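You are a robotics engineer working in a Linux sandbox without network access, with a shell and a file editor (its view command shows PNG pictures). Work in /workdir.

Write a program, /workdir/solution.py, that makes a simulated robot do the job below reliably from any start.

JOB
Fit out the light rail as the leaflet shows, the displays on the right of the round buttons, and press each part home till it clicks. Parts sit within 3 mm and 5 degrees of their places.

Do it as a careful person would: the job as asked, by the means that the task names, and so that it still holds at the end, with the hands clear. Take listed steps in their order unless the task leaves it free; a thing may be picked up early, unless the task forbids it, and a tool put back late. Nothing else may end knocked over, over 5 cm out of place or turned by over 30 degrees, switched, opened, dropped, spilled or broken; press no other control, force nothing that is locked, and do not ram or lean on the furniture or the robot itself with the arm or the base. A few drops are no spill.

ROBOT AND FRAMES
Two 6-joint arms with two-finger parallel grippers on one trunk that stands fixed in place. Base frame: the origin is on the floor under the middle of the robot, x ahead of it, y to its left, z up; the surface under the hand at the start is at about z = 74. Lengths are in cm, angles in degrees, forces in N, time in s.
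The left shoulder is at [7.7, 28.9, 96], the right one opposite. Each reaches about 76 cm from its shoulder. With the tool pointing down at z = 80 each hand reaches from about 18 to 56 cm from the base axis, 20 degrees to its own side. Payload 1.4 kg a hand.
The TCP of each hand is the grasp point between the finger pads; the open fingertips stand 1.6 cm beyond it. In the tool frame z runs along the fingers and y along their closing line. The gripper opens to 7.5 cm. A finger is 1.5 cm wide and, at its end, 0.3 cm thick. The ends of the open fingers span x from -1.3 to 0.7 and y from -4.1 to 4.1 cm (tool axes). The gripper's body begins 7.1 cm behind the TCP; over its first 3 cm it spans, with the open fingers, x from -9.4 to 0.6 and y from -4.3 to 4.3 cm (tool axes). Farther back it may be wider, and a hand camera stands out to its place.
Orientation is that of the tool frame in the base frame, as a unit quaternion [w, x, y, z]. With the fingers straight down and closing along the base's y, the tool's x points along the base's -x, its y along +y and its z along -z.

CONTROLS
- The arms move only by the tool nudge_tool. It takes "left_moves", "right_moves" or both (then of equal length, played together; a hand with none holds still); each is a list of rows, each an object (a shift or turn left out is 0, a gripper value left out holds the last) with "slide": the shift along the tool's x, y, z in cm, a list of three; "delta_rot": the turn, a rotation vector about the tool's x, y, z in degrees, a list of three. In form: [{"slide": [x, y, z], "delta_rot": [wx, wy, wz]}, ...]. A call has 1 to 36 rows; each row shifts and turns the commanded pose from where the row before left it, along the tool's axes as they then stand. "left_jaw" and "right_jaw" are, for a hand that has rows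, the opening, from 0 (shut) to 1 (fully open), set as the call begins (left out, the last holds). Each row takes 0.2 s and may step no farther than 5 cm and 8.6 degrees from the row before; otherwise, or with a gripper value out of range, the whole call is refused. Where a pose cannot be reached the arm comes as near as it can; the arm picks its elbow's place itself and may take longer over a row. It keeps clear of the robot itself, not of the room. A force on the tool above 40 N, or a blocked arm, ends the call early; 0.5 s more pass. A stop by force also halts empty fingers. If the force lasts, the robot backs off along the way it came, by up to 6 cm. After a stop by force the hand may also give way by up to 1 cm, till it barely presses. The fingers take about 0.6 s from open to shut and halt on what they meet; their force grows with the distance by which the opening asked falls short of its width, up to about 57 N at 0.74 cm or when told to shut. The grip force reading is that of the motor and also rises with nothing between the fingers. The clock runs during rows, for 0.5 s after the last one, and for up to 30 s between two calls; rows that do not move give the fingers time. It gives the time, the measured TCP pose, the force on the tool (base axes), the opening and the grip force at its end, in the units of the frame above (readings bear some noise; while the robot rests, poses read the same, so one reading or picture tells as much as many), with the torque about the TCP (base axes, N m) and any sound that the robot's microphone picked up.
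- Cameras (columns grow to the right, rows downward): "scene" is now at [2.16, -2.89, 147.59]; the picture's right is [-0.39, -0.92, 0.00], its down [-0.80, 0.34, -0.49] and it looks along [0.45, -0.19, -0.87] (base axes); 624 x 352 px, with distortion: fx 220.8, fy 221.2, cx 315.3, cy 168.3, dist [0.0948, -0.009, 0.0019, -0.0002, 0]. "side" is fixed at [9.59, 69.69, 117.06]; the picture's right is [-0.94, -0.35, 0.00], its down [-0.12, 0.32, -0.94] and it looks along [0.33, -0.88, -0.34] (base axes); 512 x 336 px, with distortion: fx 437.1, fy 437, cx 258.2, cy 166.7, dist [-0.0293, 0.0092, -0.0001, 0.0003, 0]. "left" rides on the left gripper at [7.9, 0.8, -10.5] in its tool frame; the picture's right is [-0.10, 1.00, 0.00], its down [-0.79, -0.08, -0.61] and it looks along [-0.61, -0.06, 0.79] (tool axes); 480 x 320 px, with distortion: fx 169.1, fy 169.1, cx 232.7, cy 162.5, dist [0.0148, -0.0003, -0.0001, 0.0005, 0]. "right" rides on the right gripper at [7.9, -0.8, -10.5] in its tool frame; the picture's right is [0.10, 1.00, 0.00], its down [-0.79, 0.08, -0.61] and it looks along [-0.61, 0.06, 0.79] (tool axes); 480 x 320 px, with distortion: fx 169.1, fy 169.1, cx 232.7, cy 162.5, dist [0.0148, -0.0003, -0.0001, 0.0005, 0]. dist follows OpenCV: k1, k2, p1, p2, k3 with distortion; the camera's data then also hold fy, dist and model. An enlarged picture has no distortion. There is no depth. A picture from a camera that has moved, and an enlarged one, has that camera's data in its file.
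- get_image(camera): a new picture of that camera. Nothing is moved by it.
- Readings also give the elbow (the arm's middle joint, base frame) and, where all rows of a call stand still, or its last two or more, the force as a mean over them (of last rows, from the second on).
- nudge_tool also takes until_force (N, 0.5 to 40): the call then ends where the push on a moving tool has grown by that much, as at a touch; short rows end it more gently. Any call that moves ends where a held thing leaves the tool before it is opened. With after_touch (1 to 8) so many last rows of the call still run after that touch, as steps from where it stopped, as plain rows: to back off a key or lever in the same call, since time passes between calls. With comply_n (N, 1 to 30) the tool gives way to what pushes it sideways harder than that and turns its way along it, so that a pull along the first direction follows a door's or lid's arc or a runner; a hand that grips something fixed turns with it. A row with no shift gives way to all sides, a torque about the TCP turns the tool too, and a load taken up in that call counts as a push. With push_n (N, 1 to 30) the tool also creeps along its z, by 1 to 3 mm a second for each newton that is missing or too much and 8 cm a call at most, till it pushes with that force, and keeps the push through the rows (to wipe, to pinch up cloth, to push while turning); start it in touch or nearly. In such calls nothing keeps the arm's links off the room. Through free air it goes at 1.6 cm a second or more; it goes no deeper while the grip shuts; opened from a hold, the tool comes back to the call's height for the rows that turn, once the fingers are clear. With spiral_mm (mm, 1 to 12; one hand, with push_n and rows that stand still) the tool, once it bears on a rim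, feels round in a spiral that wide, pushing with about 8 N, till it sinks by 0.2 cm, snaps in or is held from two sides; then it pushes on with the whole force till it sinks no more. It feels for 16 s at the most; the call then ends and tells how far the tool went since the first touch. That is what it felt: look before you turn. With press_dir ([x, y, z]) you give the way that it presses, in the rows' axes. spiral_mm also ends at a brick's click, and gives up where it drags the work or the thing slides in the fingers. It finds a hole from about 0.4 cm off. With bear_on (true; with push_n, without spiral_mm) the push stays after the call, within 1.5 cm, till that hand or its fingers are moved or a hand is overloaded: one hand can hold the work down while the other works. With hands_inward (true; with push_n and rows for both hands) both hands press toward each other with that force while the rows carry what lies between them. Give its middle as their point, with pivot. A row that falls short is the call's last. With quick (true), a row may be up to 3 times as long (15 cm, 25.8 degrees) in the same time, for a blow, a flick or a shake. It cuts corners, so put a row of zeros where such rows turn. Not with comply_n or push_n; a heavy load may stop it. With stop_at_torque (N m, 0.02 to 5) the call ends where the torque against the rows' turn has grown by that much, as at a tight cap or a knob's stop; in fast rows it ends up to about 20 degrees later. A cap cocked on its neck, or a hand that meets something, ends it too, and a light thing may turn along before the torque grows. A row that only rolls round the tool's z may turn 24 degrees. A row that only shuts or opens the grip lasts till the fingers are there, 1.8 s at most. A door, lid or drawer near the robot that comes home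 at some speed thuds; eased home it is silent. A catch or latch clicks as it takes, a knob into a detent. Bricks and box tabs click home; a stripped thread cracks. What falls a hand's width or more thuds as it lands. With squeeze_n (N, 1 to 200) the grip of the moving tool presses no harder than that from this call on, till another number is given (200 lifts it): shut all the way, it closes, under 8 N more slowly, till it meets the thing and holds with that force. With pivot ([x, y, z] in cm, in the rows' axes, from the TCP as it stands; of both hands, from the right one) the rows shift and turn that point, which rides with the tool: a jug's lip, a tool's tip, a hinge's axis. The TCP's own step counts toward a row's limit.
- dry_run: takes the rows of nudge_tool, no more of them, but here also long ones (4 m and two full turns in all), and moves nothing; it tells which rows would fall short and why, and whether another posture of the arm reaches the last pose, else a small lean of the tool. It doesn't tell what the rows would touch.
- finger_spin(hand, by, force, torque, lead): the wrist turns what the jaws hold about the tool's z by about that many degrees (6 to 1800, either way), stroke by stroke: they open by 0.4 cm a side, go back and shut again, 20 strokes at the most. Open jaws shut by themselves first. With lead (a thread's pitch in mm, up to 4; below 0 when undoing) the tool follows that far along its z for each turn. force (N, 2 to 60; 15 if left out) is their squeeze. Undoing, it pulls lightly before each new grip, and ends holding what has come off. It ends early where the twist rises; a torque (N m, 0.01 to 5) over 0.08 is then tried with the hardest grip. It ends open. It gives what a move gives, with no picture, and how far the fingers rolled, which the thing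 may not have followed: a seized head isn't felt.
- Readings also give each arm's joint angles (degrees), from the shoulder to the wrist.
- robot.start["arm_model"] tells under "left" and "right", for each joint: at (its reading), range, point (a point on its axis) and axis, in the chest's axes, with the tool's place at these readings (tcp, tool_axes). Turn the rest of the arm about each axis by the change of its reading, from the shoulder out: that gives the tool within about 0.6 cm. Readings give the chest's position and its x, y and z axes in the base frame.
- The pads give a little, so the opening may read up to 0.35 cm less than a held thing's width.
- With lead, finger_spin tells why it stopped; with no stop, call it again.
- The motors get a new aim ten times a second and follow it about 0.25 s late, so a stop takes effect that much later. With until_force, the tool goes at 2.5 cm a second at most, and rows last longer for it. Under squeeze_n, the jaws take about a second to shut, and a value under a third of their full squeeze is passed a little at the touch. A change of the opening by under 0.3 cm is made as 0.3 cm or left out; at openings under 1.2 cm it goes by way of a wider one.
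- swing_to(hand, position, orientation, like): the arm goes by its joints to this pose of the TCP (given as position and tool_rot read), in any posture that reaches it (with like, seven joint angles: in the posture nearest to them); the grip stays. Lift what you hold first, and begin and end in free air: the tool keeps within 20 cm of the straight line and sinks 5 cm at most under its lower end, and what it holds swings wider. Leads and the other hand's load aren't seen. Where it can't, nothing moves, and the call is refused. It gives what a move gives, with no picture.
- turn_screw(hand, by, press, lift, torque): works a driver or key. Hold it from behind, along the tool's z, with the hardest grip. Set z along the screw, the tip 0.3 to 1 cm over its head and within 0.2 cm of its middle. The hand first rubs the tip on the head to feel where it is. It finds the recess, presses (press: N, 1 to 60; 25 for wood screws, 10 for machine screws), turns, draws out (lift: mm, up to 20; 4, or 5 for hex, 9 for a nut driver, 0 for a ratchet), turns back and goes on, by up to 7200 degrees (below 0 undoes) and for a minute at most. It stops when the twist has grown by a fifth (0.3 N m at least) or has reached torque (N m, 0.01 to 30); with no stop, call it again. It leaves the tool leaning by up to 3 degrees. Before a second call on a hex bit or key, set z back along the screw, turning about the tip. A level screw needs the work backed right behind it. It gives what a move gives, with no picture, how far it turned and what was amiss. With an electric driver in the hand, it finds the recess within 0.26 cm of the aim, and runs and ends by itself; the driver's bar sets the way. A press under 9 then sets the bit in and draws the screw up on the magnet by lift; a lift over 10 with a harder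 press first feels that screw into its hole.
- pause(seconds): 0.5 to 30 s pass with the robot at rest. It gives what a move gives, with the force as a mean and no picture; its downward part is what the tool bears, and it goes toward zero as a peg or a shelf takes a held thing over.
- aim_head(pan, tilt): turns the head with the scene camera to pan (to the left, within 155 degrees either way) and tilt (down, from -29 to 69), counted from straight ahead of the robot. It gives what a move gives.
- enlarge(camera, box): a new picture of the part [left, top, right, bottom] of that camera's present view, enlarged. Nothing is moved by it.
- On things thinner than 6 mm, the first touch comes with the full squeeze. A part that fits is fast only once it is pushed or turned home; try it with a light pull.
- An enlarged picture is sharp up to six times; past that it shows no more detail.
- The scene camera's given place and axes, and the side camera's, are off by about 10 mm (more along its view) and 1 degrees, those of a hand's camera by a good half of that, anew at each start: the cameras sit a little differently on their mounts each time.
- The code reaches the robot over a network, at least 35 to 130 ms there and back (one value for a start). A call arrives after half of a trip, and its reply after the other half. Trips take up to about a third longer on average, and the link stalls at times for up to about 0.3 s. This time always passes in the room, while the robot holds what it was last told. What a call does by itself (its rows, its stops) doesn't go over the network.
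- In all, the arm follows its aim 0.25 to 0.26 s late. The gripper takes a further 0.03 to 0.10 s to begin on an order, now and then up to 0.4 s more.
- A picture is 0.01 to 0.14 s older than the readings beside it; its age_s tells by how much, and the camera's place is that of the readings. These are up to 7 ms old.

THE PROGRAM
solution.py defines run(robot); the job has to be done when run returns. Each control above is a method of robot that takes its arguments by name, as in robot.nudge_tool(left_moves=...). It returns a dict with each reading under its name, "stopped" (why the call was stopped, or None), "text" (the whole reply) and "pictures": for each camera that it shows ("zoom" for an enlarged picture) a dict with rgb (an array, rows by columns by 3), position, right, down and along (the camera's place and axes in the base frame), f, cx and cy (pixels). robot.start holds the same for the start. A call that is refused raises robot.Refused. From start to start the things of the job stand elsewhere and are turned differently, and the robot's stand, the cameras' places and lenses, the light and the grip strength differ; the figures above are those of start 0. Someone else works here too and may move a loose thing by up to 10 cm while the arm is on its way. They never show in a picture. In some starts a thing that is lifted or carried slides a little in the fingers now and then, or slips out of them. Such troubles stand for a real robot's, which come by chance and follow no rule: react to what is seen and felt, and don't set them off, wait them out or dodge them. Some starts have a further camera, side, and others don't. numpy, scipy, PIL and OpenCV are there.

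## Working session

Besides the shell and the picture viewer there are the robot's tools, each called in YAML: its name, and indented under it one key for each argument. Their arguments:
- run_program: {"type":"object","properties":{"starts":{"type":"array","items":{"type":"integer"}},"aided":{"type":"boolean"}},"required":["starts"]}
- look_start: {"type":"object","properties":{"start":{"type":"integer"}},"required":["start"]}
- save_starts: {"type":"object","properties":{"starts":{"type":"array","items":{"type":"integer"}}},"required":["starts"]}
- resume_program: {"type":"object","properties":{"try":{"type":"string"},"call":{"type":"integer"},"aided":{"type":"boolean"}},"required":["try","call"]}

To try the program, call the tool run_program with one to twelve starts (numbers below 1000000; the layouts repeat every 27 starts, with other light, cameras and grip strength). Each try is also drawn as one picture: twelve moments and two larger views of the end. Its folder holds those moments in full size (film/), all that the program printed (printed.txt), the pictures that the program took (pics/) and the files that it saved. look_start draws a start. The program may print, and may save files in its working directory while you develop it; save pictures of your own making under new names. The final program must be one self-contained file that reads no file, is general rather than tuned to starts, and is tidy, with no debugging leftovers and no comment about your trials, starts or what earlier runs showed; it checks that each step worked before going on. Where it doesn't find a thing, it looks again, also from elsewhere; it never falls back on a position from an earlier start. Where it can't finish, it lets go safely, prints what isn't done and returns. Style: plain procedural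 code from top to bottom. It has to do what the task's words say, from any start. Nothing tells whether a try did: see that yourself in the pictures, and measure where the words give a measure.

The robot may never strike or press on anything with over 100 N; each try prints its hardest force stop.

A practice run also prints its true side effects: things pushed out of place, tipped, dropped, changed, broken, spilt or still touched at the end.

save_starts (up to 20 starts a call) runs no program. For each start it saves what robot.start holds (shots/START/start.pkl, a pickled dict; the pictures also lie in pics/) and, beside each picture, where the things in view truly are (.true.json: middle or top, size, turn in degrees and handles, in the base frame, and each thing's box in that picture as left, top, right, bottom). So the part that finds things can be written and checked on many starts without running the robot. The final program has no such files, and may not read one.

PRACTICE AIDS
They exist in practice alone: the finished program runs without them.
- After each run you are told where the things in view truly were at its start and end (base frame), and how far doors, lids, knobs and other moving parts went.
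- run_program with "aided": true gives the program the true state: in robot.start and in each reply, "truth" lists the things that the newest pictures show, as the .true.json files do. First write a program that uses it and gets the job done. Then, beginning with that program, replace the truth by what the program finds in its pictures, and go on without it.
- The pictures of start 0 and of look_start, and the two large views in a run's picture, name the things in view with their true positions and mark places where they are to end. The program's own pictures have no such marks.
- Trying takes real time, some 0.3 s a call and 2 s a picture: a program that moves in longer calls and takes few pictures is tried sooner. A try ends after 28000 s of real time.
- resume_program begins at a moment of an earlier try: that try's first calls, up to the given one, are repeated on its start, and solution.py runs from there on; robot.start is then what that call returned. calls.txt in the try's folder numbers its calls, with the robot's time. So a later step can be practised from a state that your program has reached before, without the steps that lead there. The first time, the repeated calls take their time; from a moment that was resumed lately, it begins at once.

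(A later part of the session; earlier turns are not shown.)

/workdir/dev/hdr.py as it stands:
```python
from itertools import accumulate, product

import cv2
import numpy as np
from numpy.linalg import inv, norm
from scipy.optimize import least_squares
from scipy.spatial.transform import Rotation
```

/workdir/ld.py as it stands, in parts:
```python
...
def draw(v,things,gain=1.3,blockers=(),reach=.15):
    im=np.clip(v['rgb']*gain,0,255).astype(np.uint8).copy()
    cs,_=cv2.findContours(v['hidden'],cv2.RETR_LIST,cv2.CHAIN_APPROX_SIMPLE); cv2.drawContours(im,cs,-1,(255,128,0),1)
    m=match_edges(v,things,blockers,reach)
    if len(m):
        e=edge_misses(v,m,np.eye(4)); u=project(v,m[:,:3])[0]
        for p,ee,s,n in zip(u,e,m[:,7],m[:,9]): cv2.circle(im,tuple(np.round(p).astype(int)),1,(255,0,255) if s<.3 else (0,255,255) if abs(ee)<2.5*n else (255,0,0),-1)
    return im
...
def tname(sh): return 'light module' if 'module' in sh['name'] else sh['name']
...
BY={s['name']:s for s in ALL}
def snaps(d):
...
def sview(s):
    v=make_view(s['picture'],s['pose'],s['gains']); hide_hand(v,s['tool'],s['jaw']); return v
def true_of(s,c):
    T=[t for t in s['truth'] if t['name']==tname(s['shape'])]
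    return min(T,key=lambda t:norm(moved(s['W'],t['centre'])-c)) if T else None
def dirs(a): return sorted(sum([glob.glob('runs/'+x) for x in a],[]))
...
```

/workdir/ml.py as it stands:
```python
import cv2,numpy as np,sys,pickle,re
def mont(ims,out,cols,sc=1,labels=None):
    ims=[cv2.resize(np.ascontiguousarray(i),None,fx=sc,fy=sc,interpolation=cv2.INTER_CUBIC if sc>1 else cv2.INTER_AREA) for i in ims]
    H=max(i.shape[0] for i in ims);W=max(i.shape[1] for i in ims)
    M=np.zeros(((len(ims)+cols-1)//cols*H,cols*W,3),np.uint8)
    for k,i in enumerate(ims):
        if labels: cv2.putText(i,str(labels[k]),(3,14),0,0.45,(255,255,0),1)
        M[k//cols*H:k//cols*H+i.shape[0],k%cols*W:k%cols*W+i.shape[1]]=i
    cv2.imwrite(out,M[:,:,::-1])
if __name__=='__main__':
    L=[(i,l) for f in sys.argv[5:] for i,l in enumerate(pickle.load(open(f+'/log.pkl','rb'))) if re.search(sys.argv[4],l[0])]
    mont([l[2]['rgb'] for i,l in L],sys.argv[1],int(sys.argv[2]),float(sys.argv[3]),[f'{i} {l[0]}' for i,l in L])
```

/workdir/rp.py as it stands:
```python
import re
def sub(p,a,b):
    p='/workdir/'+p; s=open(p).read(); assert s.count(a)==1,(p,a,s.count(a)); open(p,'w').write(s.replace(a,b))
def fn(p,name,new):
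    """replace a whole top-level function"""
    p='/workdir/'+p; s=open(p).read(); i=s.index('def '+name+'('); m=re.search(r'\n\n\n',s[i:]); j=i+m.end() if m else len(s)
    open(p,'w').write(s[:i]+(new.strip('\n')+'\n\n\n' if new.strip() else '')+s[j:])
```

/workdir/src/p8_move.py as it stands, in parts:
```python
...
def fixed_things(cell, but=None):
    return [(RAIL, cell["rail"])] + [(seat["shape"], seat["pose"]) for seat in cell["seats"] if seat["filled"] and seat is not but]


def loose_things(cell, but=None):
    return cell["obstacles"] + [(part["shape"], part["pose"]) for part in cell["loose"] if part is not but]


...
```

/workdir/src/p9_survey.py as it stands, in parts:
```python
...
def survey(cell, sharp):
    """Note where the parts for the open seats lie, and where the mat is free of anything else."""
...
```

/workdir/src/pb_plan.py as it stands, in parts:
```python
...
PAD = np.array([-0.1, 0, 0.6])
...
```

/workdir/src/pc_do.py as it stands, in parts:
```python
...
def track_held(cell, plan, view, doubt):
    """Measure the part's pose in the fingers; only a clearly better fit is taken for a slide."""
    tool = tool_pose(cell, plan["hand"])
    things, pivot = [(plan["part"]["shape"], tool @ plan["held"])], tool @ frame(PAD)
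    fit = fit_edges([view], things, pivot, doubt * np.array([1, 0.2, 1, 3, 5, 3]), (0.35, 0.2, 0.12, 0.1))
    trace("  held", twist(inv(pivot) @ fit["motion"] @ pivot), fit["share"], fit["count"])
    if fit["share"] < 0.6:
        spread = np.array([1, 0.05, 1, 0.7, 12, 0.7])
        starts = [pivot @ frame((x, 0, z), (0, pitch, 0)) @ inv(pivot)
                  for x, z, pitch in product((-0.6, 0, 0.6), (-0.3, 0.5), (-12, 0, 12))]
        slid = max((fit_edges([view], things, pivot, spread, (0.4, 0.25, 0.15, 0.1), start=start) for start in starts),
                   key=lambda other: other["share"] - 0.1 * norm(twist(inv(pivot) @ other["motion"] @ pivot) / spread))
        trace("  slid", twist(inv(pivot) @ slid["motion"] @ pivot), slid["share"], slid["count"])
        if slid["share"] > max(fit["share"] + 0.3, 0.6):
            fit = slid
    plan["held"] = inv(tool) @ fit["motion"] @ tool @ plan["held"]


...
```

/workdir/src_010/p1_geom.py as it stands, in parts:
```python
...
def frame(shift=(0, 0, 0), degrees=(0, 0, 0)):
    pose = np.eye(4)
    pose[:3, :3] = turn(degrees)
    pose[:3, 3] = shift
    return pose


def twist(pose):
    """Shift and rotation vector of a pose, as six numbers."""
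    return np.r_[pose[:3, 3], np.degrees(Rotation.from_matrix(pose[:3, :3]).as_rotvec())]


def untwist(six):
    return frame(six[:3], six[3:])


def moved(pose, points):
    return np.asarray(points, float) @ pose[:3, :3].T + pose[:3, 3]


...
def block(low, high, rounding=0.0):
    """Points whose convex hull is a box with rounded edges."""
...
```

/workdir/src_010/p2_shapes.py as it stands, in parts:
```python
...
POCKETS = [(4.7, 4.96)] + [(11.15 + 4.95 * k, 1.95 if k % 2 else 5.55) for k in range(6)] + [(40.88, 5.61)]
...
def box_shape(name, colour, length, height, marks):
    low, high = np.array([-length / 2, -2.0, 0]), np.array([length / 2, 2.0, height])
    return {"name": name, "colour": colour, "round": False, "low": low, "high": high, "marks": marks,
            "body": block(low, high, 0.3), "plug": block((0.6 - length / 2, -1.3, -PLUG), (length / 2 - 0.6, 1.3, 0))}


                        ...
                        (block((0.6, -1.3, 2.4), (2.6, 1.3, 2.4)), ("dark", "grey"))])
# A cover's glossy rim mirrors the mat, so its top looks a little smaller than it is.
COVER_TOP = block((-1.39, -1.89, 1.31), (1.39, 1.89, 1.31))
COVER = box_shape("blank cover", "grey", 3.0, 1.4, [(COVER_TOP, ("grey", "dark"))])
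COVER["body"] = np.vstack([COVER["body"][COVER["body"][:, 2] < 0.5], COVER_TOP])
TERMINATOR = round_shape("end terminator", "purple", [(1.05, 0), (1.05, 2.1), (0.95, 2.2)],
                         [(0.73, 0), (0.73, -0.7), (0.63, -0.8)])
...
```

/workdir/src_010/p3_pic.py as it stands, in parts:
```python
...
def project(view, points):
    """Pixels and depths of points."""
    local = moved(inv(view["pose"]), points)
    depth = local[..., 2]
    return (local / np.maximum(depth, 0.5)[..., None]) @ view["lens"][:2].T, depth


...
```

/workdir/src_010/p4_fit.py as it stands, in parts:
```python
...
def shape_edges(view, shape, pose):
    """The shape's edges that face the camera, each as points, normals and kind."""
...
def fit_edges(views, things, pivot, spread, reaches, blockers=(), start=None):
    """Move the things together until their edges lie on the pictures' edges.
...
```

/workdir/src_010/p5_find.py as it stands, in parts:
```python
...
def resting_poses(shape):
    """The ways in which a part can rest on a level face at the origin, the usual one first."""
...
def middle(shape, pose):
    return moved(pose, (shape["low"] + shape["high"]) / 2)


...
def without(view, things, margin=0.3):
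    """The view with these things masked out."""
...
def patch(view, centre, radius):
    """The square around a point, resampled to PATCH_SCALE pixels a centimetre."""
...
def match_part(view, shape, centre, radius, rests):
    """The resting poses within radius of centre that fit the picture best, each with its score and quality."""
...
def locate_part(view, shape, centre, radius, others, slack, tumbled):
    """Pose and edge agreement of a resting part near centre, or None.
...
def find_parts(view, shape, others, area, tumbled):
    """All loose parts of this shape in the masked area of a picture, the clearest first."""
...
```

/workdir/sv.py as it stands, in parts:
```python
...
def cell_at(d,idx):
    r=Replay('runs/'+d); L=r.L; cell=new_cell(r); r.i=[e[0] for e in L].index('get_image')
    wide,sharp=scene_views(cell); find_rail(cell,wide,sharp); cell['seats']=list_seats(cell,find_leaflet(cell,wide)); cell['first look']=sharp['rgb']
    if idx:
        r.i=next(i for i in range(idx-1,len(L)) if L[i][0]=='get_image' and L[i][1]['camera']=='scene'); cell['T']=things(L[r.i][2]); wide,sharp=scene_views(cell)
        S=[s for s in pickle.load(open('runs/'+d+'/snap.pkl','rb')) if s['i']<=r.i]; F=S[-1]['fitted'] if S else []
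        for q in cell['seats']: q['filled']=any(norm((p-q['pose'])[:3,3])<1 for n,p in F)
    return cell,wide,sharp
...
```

```bash
cd /workdir && export OMP_NUM_THREADS=1; sed -i "s/re.match(r'\\\\\[(\\\\d+)\\\\\]\\\\s+(off|held)/re.match(r'\\\\[(\\\\d+)\\\\].*?(off|held)/" u4.py; grep -n "re.match" u4.py; python u4.py '010_*' '012_*' | sort -k4,4 -k6,6n
```

```text
8:        m=re.match(r'\[(\d+)\].*?(off|held) \[(.*?)\](.*)',l)
012_start1 124 r w3 pitch  -21 share 0.55 0.83 err cam-ward  0.06 side -0.02 z  0.17
010_start7 84 r w3 pitch  -20 share 0.90 0.82 err cam-ward -0.11 side -0.08 z  0.07
012_start1 167 r w3 pitch  -17 share 0.60 0.82 err cam-ward -0.47 side  0.06 z -0.35
010_start17 66 r w3 pitch  -15 share 0.94 0.83 err cam-ward  0.12 side -0.07 z  0.10
010_start21 146 r w3 pitch  -15 share 0.79 0.73 err cam-ward  0.20 side -0.02 z  0.21
010_start21 112 r w3 pitch  -14 share 0.81 0.74 err cam-ward  0.13 side -0.07 z  0.10
010_start21 200 r w3 pitch  -14 share 0.85 0.78 err cam-ward  0.12 side  0.01 z  0.17
012_start19 75 r w3 pitch  -11 share 0.91 0.87 err cam-ward  0.08 side -0.04 z  0.18
012_start15 262 r w3 pitch    0 share 0.73 0.68 err cam-ward -0.02 side -0.07 z -0.03
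010_start3 518 r w3 pitch    1 share 0.96 0.85 err cam-ward -0.02 side -0.02 z -0.12
010_start17 145 r w4 pitch  -29 share 0.86 0.84 err cam-ward -0.04 side -0.05 z  0.04
010_start8 140 r w4 pitch  -26 share 0.67 0.56 err cam-ward  0.35 side -0.03 z  0.35
012_start18 102 r w4 pitch  -26 share 0.83 0.52 err cam-ward  0.10 side -0.05 z  0.28
010_start7 145 r w4 pitch  -25 share 0.89 0.63 err cam-ward -0.01 side -0.07 z  0.11
010_start8 198 r w4 pitch  -25 share 0.85 0.73 err cam-ward  0.04 side -0.04 z  0.15
012_start15 366 r w4 pitch  -24 share 0.94 0.76 err cam-ward  0.01 side  0.07 z  0.18
010_start3 162 r w4 pitch  -20 share 0.74 0.81 err cam-ward -0.08 side -0.01 z  0.15
012_start1 277 r w4 pitch  -19 share 0.77 0.89 err cam-ward -0.06 side -0.06 z  0.05
012_start18 531 r w4 pitch  -18 share 0.72 0.59 err cam-ward  0.10 side -0.00 z  0.22
010_start13 68 r w4 pitch   -4 share 0.86 0.93 err cam-ward -0.05 side -0.04 z  0.01
010_start21 75 r w4 pitch   -4 share 0.91 0.96 err cam-ward  0.01 side  0.01 z  0.08
010_start8 105 r w4 pitch   -4 share 0.82 0.94 err cam-ward  0.02 side -0.03 z  0.06
012_start14 65 r w4 pitch   -4 share 0.77 0.93 err cam-ward -0.05 side -0.01 z  0.10
010_start7 110 r w4 pitch   -3 share 0.85 0.93 err cam-ward  0.02 side -0.06 z  0.09
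010_start13 93 r w4 pitch    1 share 0.58 0.87 err cam-ward  0.13 side -0.04 z  0.33
010_start17 116 r w4 pitch    1 share 0.68 0.96 err cam-ward -0.08 side  0.00 z  0.07
010_start3 127 r w4 pitch    5 share 0.64 0.70 err cam-ward -0.05 side -0.01 z  0.02
012_start1 87 l w4 pitch    5 share 0.69 0.96 err cam-ward -0.25 side -0.02 z -0.22
010_start3 75 r w4 pitch   10 share 0.55 0.75 err cam-ward -0.05 side -0.02 z  0.06
012_start4 290 r w4 pitch   15 share 0.89 0.90 err cam-ward  0.04 side -0.01 z  0.18
```

```bash
cd /workdir && export OMP_NUM_THREADS=1; cat > u5.py <<'E'
# collect held sequences with true held positions
from ld import *
import re
rows=[]
ZH={'blank cover':76.72,'light module':76.93,'end terminator':77.1,'zone controller':77.2,'beacon':80.27}
for d in dirs(sys.argv[1:]):
    S,L=snaps(d); off={}
    for l in open(d+'/out.txt').read().splitlines():
        m=re.match(r'\[(\d+)\].*?(off) \[(.*?)\]',l)
        if m: off[int(m[1])]=np.array(m[3].split(),float)
    C=np.array([t['centre'] for e in L if isinstance(e[2],dict) and things(e[2]) for t in things(e[2]) if t['name']=='blank cover' and t['centre'][2]==76.7 and abs(t['yaw'])==90 and t['tilt']==0])
    if not len(C): continue
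    x0=round(np.median(C[:,0])); cur=None
    ys=[moved(inv(S[0]['W'])@S[0]['rail'],(x,0,0))[1] for x,_ in POCKETS[2::2]]
    y0=np.median([c[1]+POCKETS[2::2][np.argmin(np.abs(ys-c[1]))][0] for c in C]); R=frame((x0,y0,76.4),(0,0,-90))
    for k,s in enumerate(S):
        if s['by']=='look_at_held' and s['by2']=='grip': cur=dict(d=s['d'],seq=[s],true=[]); rows.append(cur)
        if s['by']=='sight_seat' and not s['wide'] and cur and s['i'] in off:
            if s['by2']!='line_up' or s['i']-cur['seq'][-1]['i']>6: cur=None; continue
            cur['seq'].append(s); t=true_of(s,(s['tool']@s['held'])[:3,3])
            if t is None: cur['true'].append(None); continue
            seat=R@inv(s['rail'])@s['target']; c=moved(inv(seat),t['centre']); cen=np.array([0,0,ZH[t['name']]-seat[2,3]])
            n=S[k+1] if k+1<len(S) and S[k+1]['by']=='sight_seat' else s
            cur['true'].append((moved(n['held']@inv(untwist(off[s['i']])),c),cen))
for r in rows:
    for s in r['seq']:
        for k in('shape','fixed','others','truth'): s.pop(k)
pickle.dump([r for r in rows if len(r['seq'])>=3 and r['true'][-1]],open('/tmp/rows.pkl','wb'))
E
python u5.py '010_*' '012_*'
cat > u6.py <<'E'
from ld import *
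trace=lambda *a:None
old=track_held
exec(open('cand.py').read())
rows=pickle.load(open('/tmp/rows.pkl','rb')); E={}
for r in rows:
    if sys.argv[1] not in r['seq'][0]['name']: continue
    o=[]
    for f in (old,track_held):
        plan=dict(hand='h',part={'shape':BY[r['seq'][0]['name']]},held=r['seq'][0]['held'])
        for k,s in enumerate(r['seq']):
            tool_pose=lambda c,h:s['tool']; f(None,plan,sview(s),0.06 if k else 0.25)
        t,cen=r['true'][-1]; e=s['tool'][:3,:3]@(moved(plan['held'],cen)-t); fw=s['tool'][:3,0]*[1,1,0]; fw/=norm(fw)
        o.append([e@fw,e@s['tool'][:3,1],e[2]])
    o=np.array(o); E.setdefault(tname(plan['part']['shape']),[]).append(o)
    if np.abs(o[:,0]).max()>0.22: print(r['d'],r['seq'][0]['i'],s['name'],o.round(2).tolist())
for n,o in E.items(): o=np.array(o); print(n,len(o),'mean',o.mean(0).round(2).tolist(),'rms',np.sqrt((o**2).mean(0)).round(2).tolist())
E
cat > cand.py <<'E'
def track_held(cell, plan, view, doubt):
    """Measure the part's pose in the fingers; only a clearly better fit is taken for a slide."""
    tool = tool_pose(cell, plan["hand"])
    things, pivot = [(plan["part"]["shape"], tool @ plan["held"])], tool @ frame(PAD)
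    play = np.array([1, 0.2, 1, 3, 7, 3])
    fit = fit_edges([view], things, pivot, doubt * play, (0.35, 0.2, 0.12, 0.1))
    for gain, spread, slides in ((0.12, 0.2 * play, product((-0.3, 0, 0.3), (-0.15, 0.15), [0])),
                                 (0.33, np.array([1, 0.05, 1, 0.7, 12, 0.7]), product((-0.6, 0, 0.6), (-0.3, 0.5), (-12, 0, 12)))):
        if fit["share"] < 0.92 - gain:
            starts = [pivot @ frame((x, 0, z), (0, pitch, 0)) @ inv(pivot) for x, z, pitch in slides]
            slid = max((fit_edges([view], things, pivot, spread, (0.1 + gain, 0.2, 0.15, 0.1), start=start) for start in starts),
                       key=lambda other: other["share"] - 0.1 * norm(twist(inv(pivot) @ other["motion"] @ pivot) / spread))
            if slid["share"] > max(fit["share"] + gain, 0.6):
                fit = slid
    plan["held"] = inv(tool) @ fit["motion"] @ tool @ plan["held"]
E
time python u6.py ''
```

```text
Traceback (most recent call last):
  File "/workdir/u6.py", line 12, in <module>
    tool_pose=lambda c,h:s['tool']; f(None,plan,sview(s),0.06 if k else 0.25)
                                    ~^^^^^^^^^^^^^^^^^^^^^^^^^^^^^^^^^^^^^^^^
  File "src/pc_do.py", line 75, in track_held
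    tool = tool_pose(cell, plan["hand"])
  File "src/p8_move.py", line 34, in tool_pose
    return as_true(cell, hand, cell[hand]["read"])
                               ~~~~^^^^^^
TypeError: 'NoneType' object is not subscriptable

real	0m0.508s
user	0m0.336s
sys	0m0.129s
```

```bash
cd /workdir && export OMP_NUM_THREADS=1; sed -i '1s/.*/exec(open("ld.py").read())/' u6.py; time python u6.py ''
```

```text
010_start17 145 blank cover [[-0.06, 0.03, 0.06], [-0.4, 0.0, -0.11]]
010_start17 413 green module [[0.26, -0.01, 0.42], [0.09, -0.02, 0.14]]
010_start3 324 blue module [[0.24, -0.02, 0.35], [0.23, -0.02, 0.33]]
010_start8 140 blank cover [[0.3, -0.07, 0.34], [0.34, -0.08, 0.36]]
012_start1 87 blank cover [[-0.25, -0.02, -0.22], [-0.13, -0.02, -0.05]]
012_start1 167 blank cover [[-0.44, 0.06, -0.32], [0.14, 0.06, 0.2]]
012_start14 1565 green module [[0.29, -0.01, 0.44], [0.12, 0.0, 0.17]]
012_start15 192 blank cover [[-0.29, -0.05, 0.01], [0.29, -0.06, 0.2]]
012_start19 204 end terminator [[0.37, -0.04, -0.78], [-0.0, -0.04, -0.01]]
012_start19 633 blank cover [[0.01, 0.01, 0.09], [-0.23, 0.0, -0.09]]
blank cover 40 mean [[0.01, -0.02, 0.09], [0.01, -0.02, 0.07]] rms [[0.13, 0.04, 0.16], [0.13, 0.04, 0.13]]
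end terminator 21 mean [[0.05, 0.0, -0.02], [0.03, 0.0, 0.02]] rms [[0.11, 0.05, 0.21], [0.07, 0.05, 0.12]]
light module 43 mean [[0.03, -0.01, 0.1], [0.02, -0.01, 0.09]] rms [[0.08, 0.04, 0.18], [0.06, 0.04, 0.16]]
zone controller 10 mean [[0.03, 0.02, 0.02], [0.03, 0.02, 0.02]] rms [[0.06, 0.06, 0.1], [0.06, 0.06, 0.1]]
beacon 8 mean [[0.07, -0.04, -0.2], [0.08, -0.05, -0.21]] rms [[0.08, 0.09, 0.22], [0.09, 0.09, 0.24]]
real	0m27.990s
user	0m27.063s
sys	0m0.904s
```

```bash
cd /workdir && export OMP_NUM_THREADS=1; cat > u7.py <<'E'
exec(open("ld.py").read())
rows=[r for r in pickle.load(open('/tmp/rows.pkl','rb')) if 'cover' in r['seq'][0]['name']]; ims=[]
pick=[('010_start17',145),('010_start8',140),('012_start15',192),('012_start19',633),('012_start1',167),('012_start18',102),('010_start13',93),('010_start21',146),('010_start3',75),('012_start18',531),('010_start7',145),('010_start17',66)]
for r in rows:
    s=r['seq'][0]
    if (r['d'],s['i']) not in pick: continue
    t,cen=r['true'][-1]; H=r['seq'][-1]['held']; H=frame(t-moved(H,cen))@H; p=s['tool']@H; v=sview(s)
    im=(255*np.clip(v['rgb']/200,0,1)**.55).astype(np.uint8); u=np.round(project(v,middle(COVER,p))[0]).astype(int)-75
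    im=cv2.resize(cv2.copyMakeBorder(im,80,80,80,80,0)[u[1]+80:u[1]+230,u[0]+80:u[0]+230],None,fx=3,fy=3,interpolation=cv2.INTER_CUBIC)
    for pts,n,k in shape_edges(v,COVER,p):
        for q in project(v,pts)[0]: cv2.circle(im,tuple(np.round((q-u)*3+1).astype(int)),1,(255,0,0),-1)
    cv2.putText(im,f"{r['d'][9:]}:{s['i']}",(3,15),0,.5,(255,255,0),1); ims.append(im)
mont(ims,'v/a.png',4,1)
E
python u7.py
```

```text
(no output)
```

View /workdir/v/a.png

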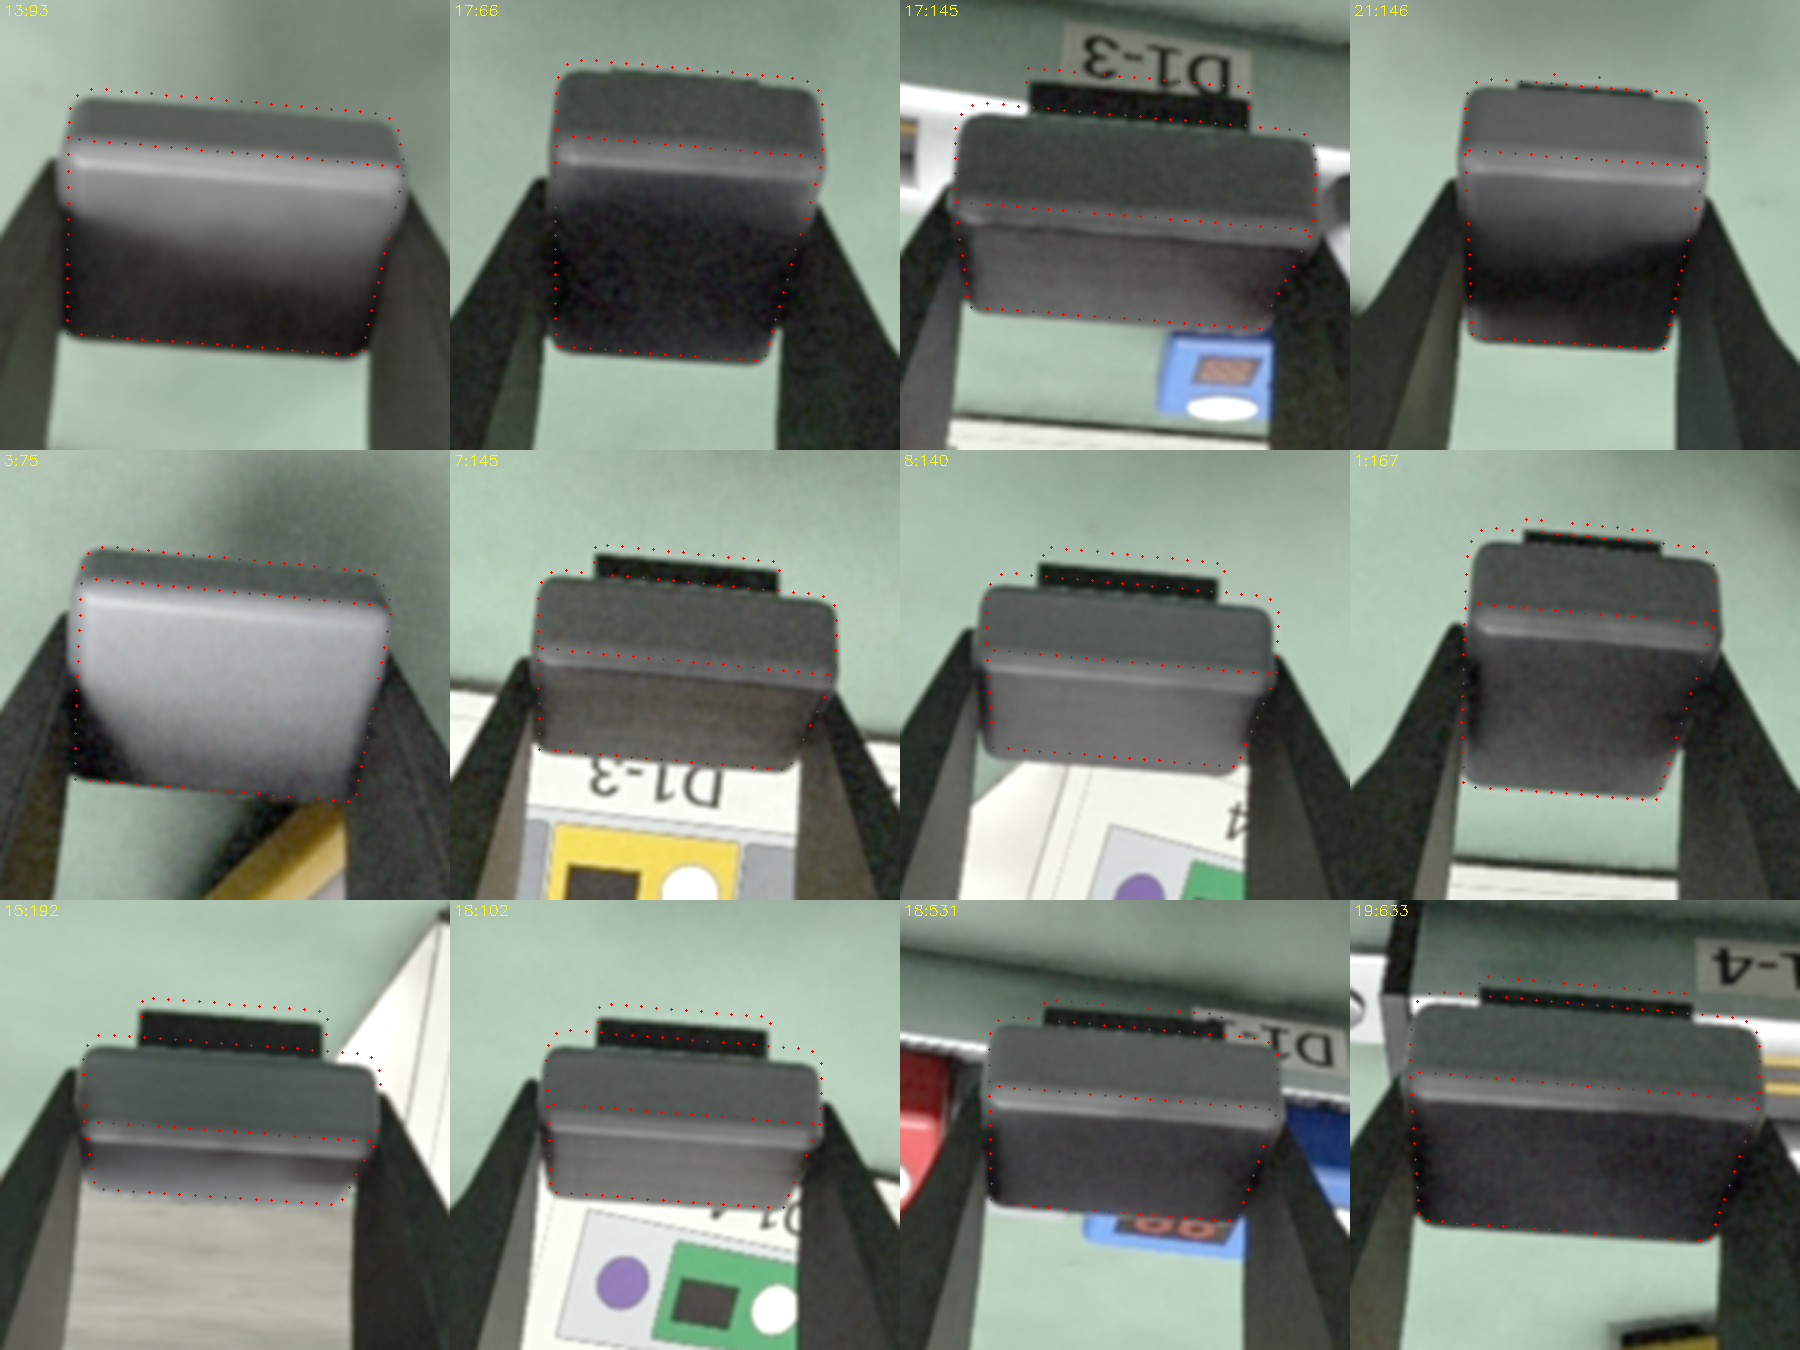

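```bash
cd /workdir && export OMP_NUM_THREADS=1; cat > u8.py <<'E'
exec(open("ld.py").read())
trace=lambda *a:None
old=track_held
exec(open('cand.py').read())
rows=[r for r in pickle.load(open('/tmp/rows.pkl','rb')) if 'cover' in r['seq'][0]['name']]
for r in rows:
    for s in r['seq']: s['v']=sview(s)
def ev(f):
    o=[];sh=[]
    global tool_pose
    for r in rows:
        plan=dict(hand='h',part={'shape':COVER},held=r['seq'][0]['held'])
        for k,s in enumerate(r['seq']):
            tool_pose=lambda c,h:s['tool']; f(None,plan,s['v'],0.06 if k else 0.25)
            sh.append(fit_edges([s['v']],[(COVER,s['tool']@plan['held'])],s['tool'],np.full(6,.001),(.1,))['share'])
        t,cen=r['true'][-1]; e=s['tool'][:3,:3]@(moved(plan['held'],cen)-t); fw=s['tool'][:3,0]*[1,1,0]; fw/=norm(fw)
        o.append([e@fw,e[2]])
    o=np.array(o); return f"mean {o.mean(0).round(2)} sd {o.std(0).round(3)} ext {np.sort(o[:,0])[[0,1,-2,-1]].round(2)} share {np.mean(sh):.3f}"
for r,z0,pl,pd in eval(sys.argv[1]):
    b=block((-1.5,-2,z0),(1.5,2,1.4),r); COVER['body']=np.vstack([b[b[:,2]<.7],COVER_TOP]); COVER['plug']=block((pl-.9,pl-1.3,-pd),(.9-pl,1.3-pl,0))
    print(r,z0,pl,pd,'old',ev(old),'| new',ev(track_held),flush=True)
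E
(python u8.py '[(.3,0,0,.8),(.4,0,.05,.8),(.5,0,.05,.75),(.4,.05,.05,.75)]' > o1.txt &  python u8.py '[(.3,.1,.05,.75),(.4,.1,.05,.7),(.4,.1,.1,.7),(.35,.15,.05,.65)]' > o2.txt; wait); cat o1.txt o2.txt
```

```text
0.3 0 0 0.8 old mean [0.01 0.09] sd [0.127 0.131] ext [-0.44 -0.29  0.2   0.3 ] share 0.833 | new mean [0.01 0.07] sd [0.132 0.111] ext [-0.4  -0.23  0.29  0.34] share 0.851
0.4 0 0.05 0.8 old mean [0.1  0.15] sd [0.108 0.088] ext [-0.12 -0.12  0.32  0.36] share 0.862 | new mean [0.08 0.13] sd [0.122 0.099] ext [-0.25 -0.13  0.33  0.37] share 0.866
0.5 0 0.05 0.75 old mean [0.17 0.21] sd [0.096 0.1  ] ext [-0.06  0.02  0.35  0.43] share 0.856 | new mean [0.15 0.18] sd [0.115 0.136] ext [-0.11 -0.1   0.35  0.38] share 0.866
0.4 0.05 0.05 0.75 old mean [0.13 0.16] sd [0.101 0.131] ext [-0.1  -0.05  0.34  0.53] share 0.869 | new mean [0.11 0.14] sd [0.101 0.125] ext [-0.11 -0.1   0.3   0.39] share 0.880
0.3 0.1 0.05 0.75 old mean [0.1  0.15] sd [0.086 0.085] ext [-0.03 -0.03  0.31  0.33] share 0.875 | new mean [0.08 0.12] sd [0.118 0.105] ext [-0.13 -0.08  0.41  0.48] share 0.876
0.4 0.1 0.05 0.7 old mean [0.19 0.21] sd [0.093 0.105] ext [-0.01  0.03  0.4   0.41] share 0.858 | new mean [0.16 0.16] sd [0.093 0.163] ext [-0.09 -0.07  0.32  0.37] share 0.871
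0.4 0.1 0.1 0.7 old mean [0.2  0.22] sd [0.106 0.104] ext [-0.01 -0.    0.45  0.46] share 0.862 | new mean [0.18 0.18] sd [0.107 0.166] ext [-0.09 -0.07  0.43  0.44] share 0.876
0.35 0.15 0.05 0.65 old mean [0.2  0.22] sd [0.107 0.113] ext [-0.    0.02  0.46  0.48] share 0.849 | new mean [0.19 0.18] sd [0.125 0.155] ext [-0.18 -0.07  0.45  0.48] share 0.872
```

```bash
cd /workdir && export OMP_NUM_THREADS=1; python - <<'E'
from ld import *
rows=pickle.load(open('/tmp/rows.pkl','rb')); E={}
for r in rows:
    if r['d'][9:] in('3','7','15'): continue
    t,cen=r['true'][-1]; s=r['seq'][0]; e=moved(s['held'],cen)-t; f=moved(r['seq'][-1]['held'],cen)-t; ray=np.array([-.57,0,.82]); ac=np.array([.82,0,.57])
    E.setdefault(tname(BY[s['name']]),[]).append([e@ray,e@ac,f@ray,f@ac])
for n,o in E.items(): o=np.array(o); print(n,len(o),o.mean(0).round(2),o.std(0).round(2),np.abs(o).max(0).round(2),np.corrcoef(o[:,0],o[:,1])[0,1].round(2))
E
```

```text
blank cover 29 [-0.07  0.04 -0.09 -0.05] [0.25 0.11 0.19 0.05] [0.68 0.26 0.55 0.22] 0.2
end terminator 16 [-0.01  0.12  0.05  0.06] [0.17 0.07 0.23 0.08] [0.37 0.23 0.8  0.32] 0.33
light module 31 [-0.04  0.02 -0.09 -0.03] [0.14 0.14 0.15 0.1 ] [0.45 0.38 0.53 0.26] 0.31
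zone controller 7 [ 0.05  0.1  -0.    0.02] [0.19 0.11 0.1  0.07] [0.32 0.24 0.21 0.1 ] -0.45
beacon 6 [0.19 0.05 0.22 0.02] [0.06 0.07 0.07 0.06] [0.28 0.13 0.34 0.09] -0.33
```

```bash
cd /workdir && export OMP_NUM_THREADS=1; python - <<'E'
s=open('u8.py').read()
s=s.replace("for r,z0,pl,pd in","for r,z0,pl,pd,w in").replace("b=block((-1.5,-2,z0),(1.5,2,1.4),r)","b=block((-1.5-w,-2-w,z0),(1.5+w,2+w,1.4),r)")
open('u8.py','w').write(s)
s=open('cand.py').read()
s=s.replace("(0.12, 0.2 * play, product((-0.3, 0, 0.3), (-0.15, 0.15), [0]))","(0.15, 0.2 * play, [(-0.25, -0.2, 0), (0, 0, 0), (0.25, 0.2, 0)])").replace("3, 7, 3","3, 5, 3")
open('cand.py','w').write(s)
E
(python u8.py '[(.3,.1,.05,.75,0),(.3,.1,.05,.75,.02),(.3,.1,.05,.8,.03)]' > o1.txt &  python u8.py '[(.3,.15,.05,.75,.04),(.3,.08,.05,.78,.01),(.25,.12,.05,.75,.01)]' > o2.txt; wait); cat o1.txt o2.txt
```

```text
0.3 0.1 0.05 0.75 old mean [0.1  0.15] sd [0.086 0.085] ext [-0.03 -0.03  0.31  0.33] share 0.875 | new mean [0.11 0.14] sd [0.094 0.124] ext [-0.1  -0.03  0.31  0.42] share 0.871
0.3 0.1 0.05 0.75 old mean [0.08 0.12] sd [0.09  0.093] ext [-0.13 -0.06  0.28  0.29] share 0.859 | new mean [0.08 0.11] sd [0.102 0.141] ext [-0.16 -0.13  0.28  0.4 ] share 0.858
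0.3 0.1 0.05 0.8 old mean [0.03 0.09] sd [0.169 0.142] ext [-0.47 -0.27  0.38  0.47] share 0.827 | new mean [0.07 0.1 ] sd [0.149 0.149] ext [-0.15 -0.15  0.42  0.47] share 0.826
0.3 0.15 0.05 0.75 old mean [0.08 0.13] sd [0.113 0.09 ] ext [-0.19 -0.15  0.32  0.33] share 0.829 | new mean [0.1  0.12] sd [0.128 0.146] ext [-0.13 -0.13  0.37  0.44] share 0.831
0.3 0.08 0.05 0.78 old mean [0.07 0.12] sd [0.12  0.108] ext [-0.22 -0.11  0.29  0.45] share 0.855 | new mean [0.09 0.13] sd [0.116 0.11 ] ext [-0.14 -0.09  0.39  0.45] share 0.856
0.25 0.12 0.05 0.75 old mean [0.07 0.12] sd [0.103 0.099] ext [-0.24 -0.13  0.27  0.3 ] share 0.852 | new mean [0.09 0.12] sd [0.097 0.129] ext [-0.12 -0.07  0.27  0.41] share 0.854
```

```bash
cd /workdir && export OMP_NUM_THREADS=1; cp -r src src_012; python - <<'E'
from rp import *
sub('src/p2_shapes.py','''# A cover's glossy rim mirrors the mat, so its top looks a little smaller than it is.
COVER_TOP = block((-1.39, -1.89, 1.31), (1.39, 1.89, 1.31))
COVER = box_shape("blank cover", "grey", 3.0, 1.4, [(COVER_TOP, ("grey", "dark"))])
COVER["body"] = np.vstack([COVER["body"][COVER["body"][:, 2] < 0.5], COVER_TOP])
''','''# A cover's glossy rim mirrors the mat, so it looks a little smaller than it is.
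COVER_TOP = block((-1.39, -1.89, 1.31), (1.39, 1.89, 1.31))
COVER = box_shape("blank cover", "grey", 3.0, 1.4, [(COVER_TOP, ("grey", "dark"))])
COVER.update(body=np.vstack([COVER["body"][COVER["body"][:, 2] < 0.5] + [0, 0, 0.1], COVER_TOP]), plug=0.95 * COVER["plug"])
''')
E
python u6.py '' > o1.txt & sed 's/\[(-0.25, -0.2, 0), (0, 0, 0), (0.25, 0.2, 0)\]/product((-0.3, 0, 0.3), (-0.15, 0.15), [0])/' cand.py > cand2.py; sed 's/cand.py/cand2.py/' u6.py > u6b.py; python u6b.py '' > o2.txt; wait; cat o1.txt; echo; cat o2.txt
```

```text
010_start17 413 green module [[0.26, -0.01, 0.42], [0.13, -0.02, 0.18]]
010_start21 112 blank cover [[0.3, -0.07, 0.25], [0.3, -0.07, 0.25]]
010_start21 146 blank cover [[0.33, -0.02, 0.3], [0.18, -0.02, 0.21]]
010_start21 200 blank cover [[0.26, 0.01, 0.28], [0.26, 0.01, 0.28]]
010_start3 324 blue module [[0.24, -0.02, 0.35], [0.24, -0.02, 0.35]]
010_start8 140 blank cover [[0.46, -0.08, 0.42], [0.46, -0.08, 0.42]]
012_start14 1565 green module [[0.29, -0.01, 0.44], [0.16, -0.0, 0.22]]
012_start15 192 blank cover [[0.05, -0.08, 0.12], [0.45, -0.06, 0.24]]
012_start15 218 blank cover [[0.22, -0.0, 0.17], [0.22, -0.0, 0.17]]
012_start18 65 blank cover [[0.22, -0.08, 0.15], [0.22, -0.08, 0.15]]
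012_start19 204 end terminator [[0.37, -0.04, -0.78], [-0.0, -0.04, -0.01]]
blank cover 40 mean [[0.11, -0.02, 0.15], [0.12, -0.02, 0.14]] rms [[0.15, 0.05, 0.18], [0.16, 0.05, 0.19]]
end terminator 21 mean [[0.05, 0.0, -0.02], [0.03, 0.0, 0.02]] rms [[0.11, 0.05, 0.21], [0.07, 0.05, 0.11]]
light module 43 mean [[0.03, -0.01, 0.1], [0.03, -0.01, 0.09]] rms [[0.08, 0.04, 0.18], [0.07, 0.04, 0.16]]
zone controller 10 mean [[0.03, 0.02, 0.02], [0.03, 0.02, 0.02]] rms [[0.06, 0.06, 0.1], [0.06, 0.06, 0.1]]
beacon 8 mean [[0.07, -0.04, -0.2], [0.08, -0.04, -0.22]] rms [[0.08, 0.09, 0.22], [0.09, 0.09, 0.23]]

010_start17 413 green module [[0.26, -0.01, 0.42], [0.13, -0.02, 0.18]]
010_start21 112 blank cover [[0.3, -0.07, 0.25], [0.3, -0.07, 0.25]]
010_start21 146 blank cover [[0.33, -0.02, 0.3], [0.18, -0.02, 0.21]]
010_start21 200 blank cover [[0.26, 0.01, 0.28], [0.26, 0.01, 0.28]]
010_start3 324 blue module [[0.24, -0.02, 0.35], [0.24, -0.02, 0.35]]
010_start8 140 blank cover [[0.46, -0.08, 0.42], [0.46, -0.08, 0.42]]
012_start14 1565 green module [[0.29, -0.01, 0.44], [0.16, -0.0, 0.22]]
012_start15 192 blank cover [[0.05, -0.08, 0.12], [0.45, -0.06, 0.24]]
012_start15 218 blank cover [[0.22, -0.0, 0.17], [0.22, -0.0, 0.17]]
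012_start18 65 blank cover [[0.22, -0.08, 0.15], [0.22, -0.08, 0.15]]
012_start19 204 end terminator [[0.37, -0.04, -0.78], [-0.0, -0.04, -0.01]]
blank cover 40 mean [[0.11, -0.02, 0.15], [0.11, -0.02, 0.14]] rms [[0.15, 0.05, 0.18], [0.16, 0.05, 0.19]]
end terminator 21 mean [[0.05, 0.0, -0.02], [0.03, 0.0, 0.02]] rms [[0.11, 0.05, 0.21], [0.07, 0.05, 0.11]]
light module 43 mean [[0.03, -0.01, 0.1], [0.03, -0.01, 0.09]] rms [[0.08, 0.04, 0.18], [0.07, 0.04, 0.16]]
zone controller 10 mean [[0.03, 0.02, 0.02], [0.03, 0.02, 0.02]] rms [[0.06, 0.06, 0.1], [0.06, 0.06, 0.1]]
beacon 8 mean [[0.07, -0.04, -0.2], [0.08, -0.04, -0.22]] rms [[0.08, 0.09, 0.22], [0.09, 0.09, 0.23]]
```

```bash
cd /workdir && export OMP_NUM_THREADS=1; sed -i 's/+ \[0, 0, 0.1\], COVER_TOP\]), plug=0.95/+ [0, 0, 0.06], COVER_TOP]), plug=0.96/' src/p2_shapes.py; python u6.py cover > o1.txt & cat > u3.py <<'E'
__name__='x'; exec(open("sv.py").read())
cell,wide,sharp=cell_at('012_start18',0); others=fixed_things(cell); c=np.array([43,-11,75.5])
masked=without(patch(sharp,c,10),others)
for m in match_part(masked,COVER,c,3,resting_poses(COVER)[:1]):
    f=fit_edges([sharp],[(COVER,m['pose'])],frame(middle(COVER,m['pose'])),np.array([.5,.5,.02,.03,.03,8]),(.4,.25,.15),others); print(m['score'],m['quality'],twist(m['pose']),f['share'])
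survey(cell,sharp)
others=fixed_things(cell)+[t for t in loose_things(cell) if t[0] is not COVER]
area=without(cell['bench'],others)['hidden']==0
print([(m['pose'][:2,3].round(),m['quality'].round(2),m['share'].round(2)) for m in find_parts(sharp,COVER,others,area,False)])
E
python u3.py; wait; cat o1.txt
```

```text
leaflet 0.73 1.00
913.583984375 0.7429981685201091 [ 42.333 -10.787  74.768   0.      0.      0.   ] 0.7070707070707071
686.8035888671875 0.6486787883284824 [ 43.192 -10.649  74.768   0.      0.    108.   ] 0.18617021276595744
649.3744506835938 0.5570072342268795 [ 42.333 -10.787  74.768   0.      0.     36.   ] 0.2606635071090047
[(array([ 62., -40.]), np.float64(0.57), np.float64(0.82)), (array([ 52., -51.]), np.float64(0.55), np.float64(0.83)), (array([ 43., -11.]), np.float64(0.71), np.float64(0.41))]
010_start21 112 blank cover [[0.24, -0.07, 0.19], [0.24, -0.07, 0.19]]
010_start21 146 blank cover [[0.26, -0.02, 0.25], [0.11, -0.02, 0.16]]
010_start8 140 blank cover [[0.4, -0.1, 0.39], [0.4, -0.1, 0.39]]
012_start1 167 blank cover [[0.33, 0.04, 0.26], [0.08, 0.05, 0.12]]
012_start15 192 blank cover [[-0.47, -0.07, -0.08], [0.36, -0.06, 0.22]]
012_start18 102 blank cover [[0.26, -0.06, 0.27], [0.26, -0.06, 0.27]]
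blank cover 40 mean [[0.07, -0.02, 0.13], [0.08, -0.02, 0.13]] rms [[0.15, 0.05, 0.16], [0.13, 0.05, 0.16]]
```

```bash
cd /workdir && export OMP_NUM_THREADS=1; python - <<'E'
from rp import *
s=open('cand.py').read().replace('''    for gain, spread''','''    trace("  held", twist(inv(pivot) @ fit["motion"] @ pivot), fit["share"], fit["count"])
    for gain, spread''').replace('''            if slid["share"] >''','''            trace("  slid", gain, twist(inv(pivot) @ slid["motion"] @ pivot), slid["share"], slid["count"])
            if slid["share"] >''')
fn('src/pc_do.py','track_held',s)
E
cat >> u3.py <<'E'
ims=[]
m=find_parts(sharp,COVER,others,area,False)[-1]; m0=match_part(masked,COVER,c,3,resting_poses(COVER)[:1])[0]; m1=locate_part(sharp,COVER,c,3,others,.02,False)
for p in (m['pose'],m0['pose'],m1['pose']):
    print(twist(p)); im=draw(sharp,[(COVER,p)],1.1); u=project(sharp,c)[0].astype(int); ims.append(im[u[1]-50:u[1]+50,u[0]-50:u[0]+50])
mont(ims,'v/a.png',3,5)
E
python u3.py | tail -3
```

```text
[ 43.336 -11.068  74.768   0.      0.     94.788]
[ 42.333 -10.787  74.768   0.      0.      0.   ]
[ 42.21  -10.681  74.768  -0.     -0.      4.204]
```

View /workdir/v/a.png

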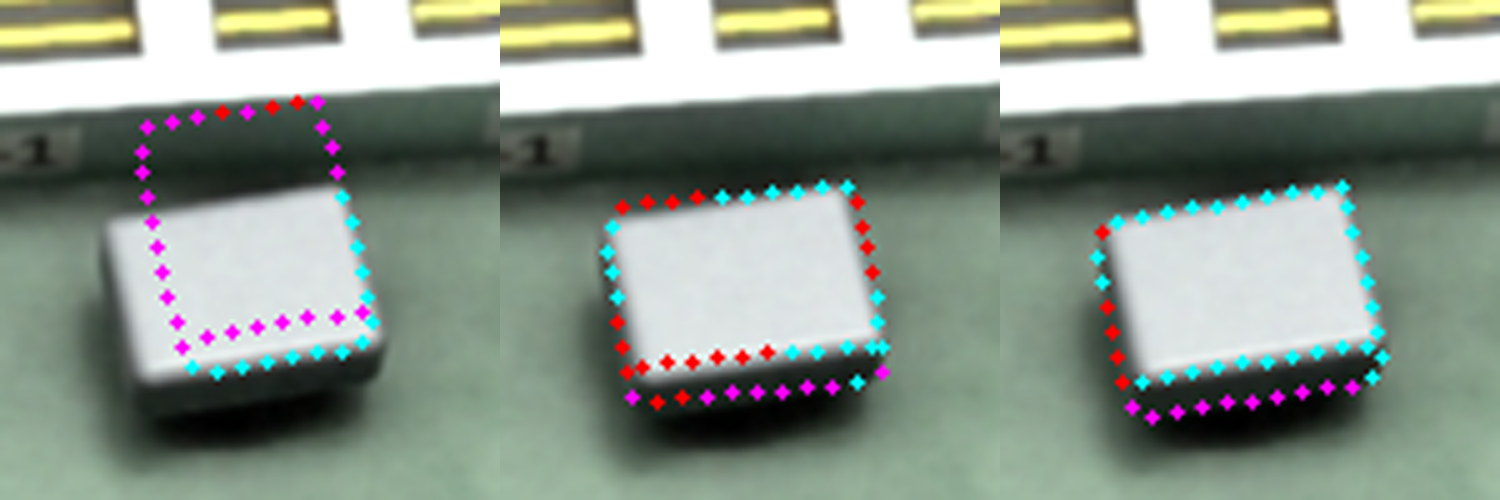

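```bash
cd /workdir && export OMP_NUM_THREADS=1; cat > u3.py <<'E'
__name__='x'; exec(open("sv.py").read())
cell,wide,sharp=cell_at('012_start18',0)
_m=match_part
def match_part(v,sh,c,r,rests):
    o=_m(v,sh,c,r,rests)
    if sh is COVER and norm(c[:2]-[43,-11])<5:
        print(c,r)
        for m in o:
            f=fit_edges([sharp],[(COVER,m['pose'])],frame(middle(COVER,m['pose'])),np.array([.5,.5,.02,.03,.03,8]),(.4,.25,.15),fixed_things(cell)); print('  ',round(m['score']),m['quality'].round(2),twist(m['pose']),f['share'],twist(f['motion']@m['pose']))
    return o
survey(cell,sharp)
E
python u3.py
```

```text
leaflet 0.73 1.00
[ 42.346 -10.691  75.7  ] 3
   875 0.89 [ 42.747 -10.756  74.768   0.      0.      0.   ] 0.3827751196172249 [ 42.82  -10.882  74.768  -0.     -0.      3.918]
   680 0.71 [ 43.298 -10.957  74.768   0.      0.     96.   ] 0.4093567251461988 [ 43.336 -11.068  74.768   0.      0.     94.788]
   638 0.56 [ 42.316 -10.825  74.768   0.      0.     36.   ] 0.20547945205479454 [ 42.25  -10.851  74.768  -0.      0.     32.805]
```

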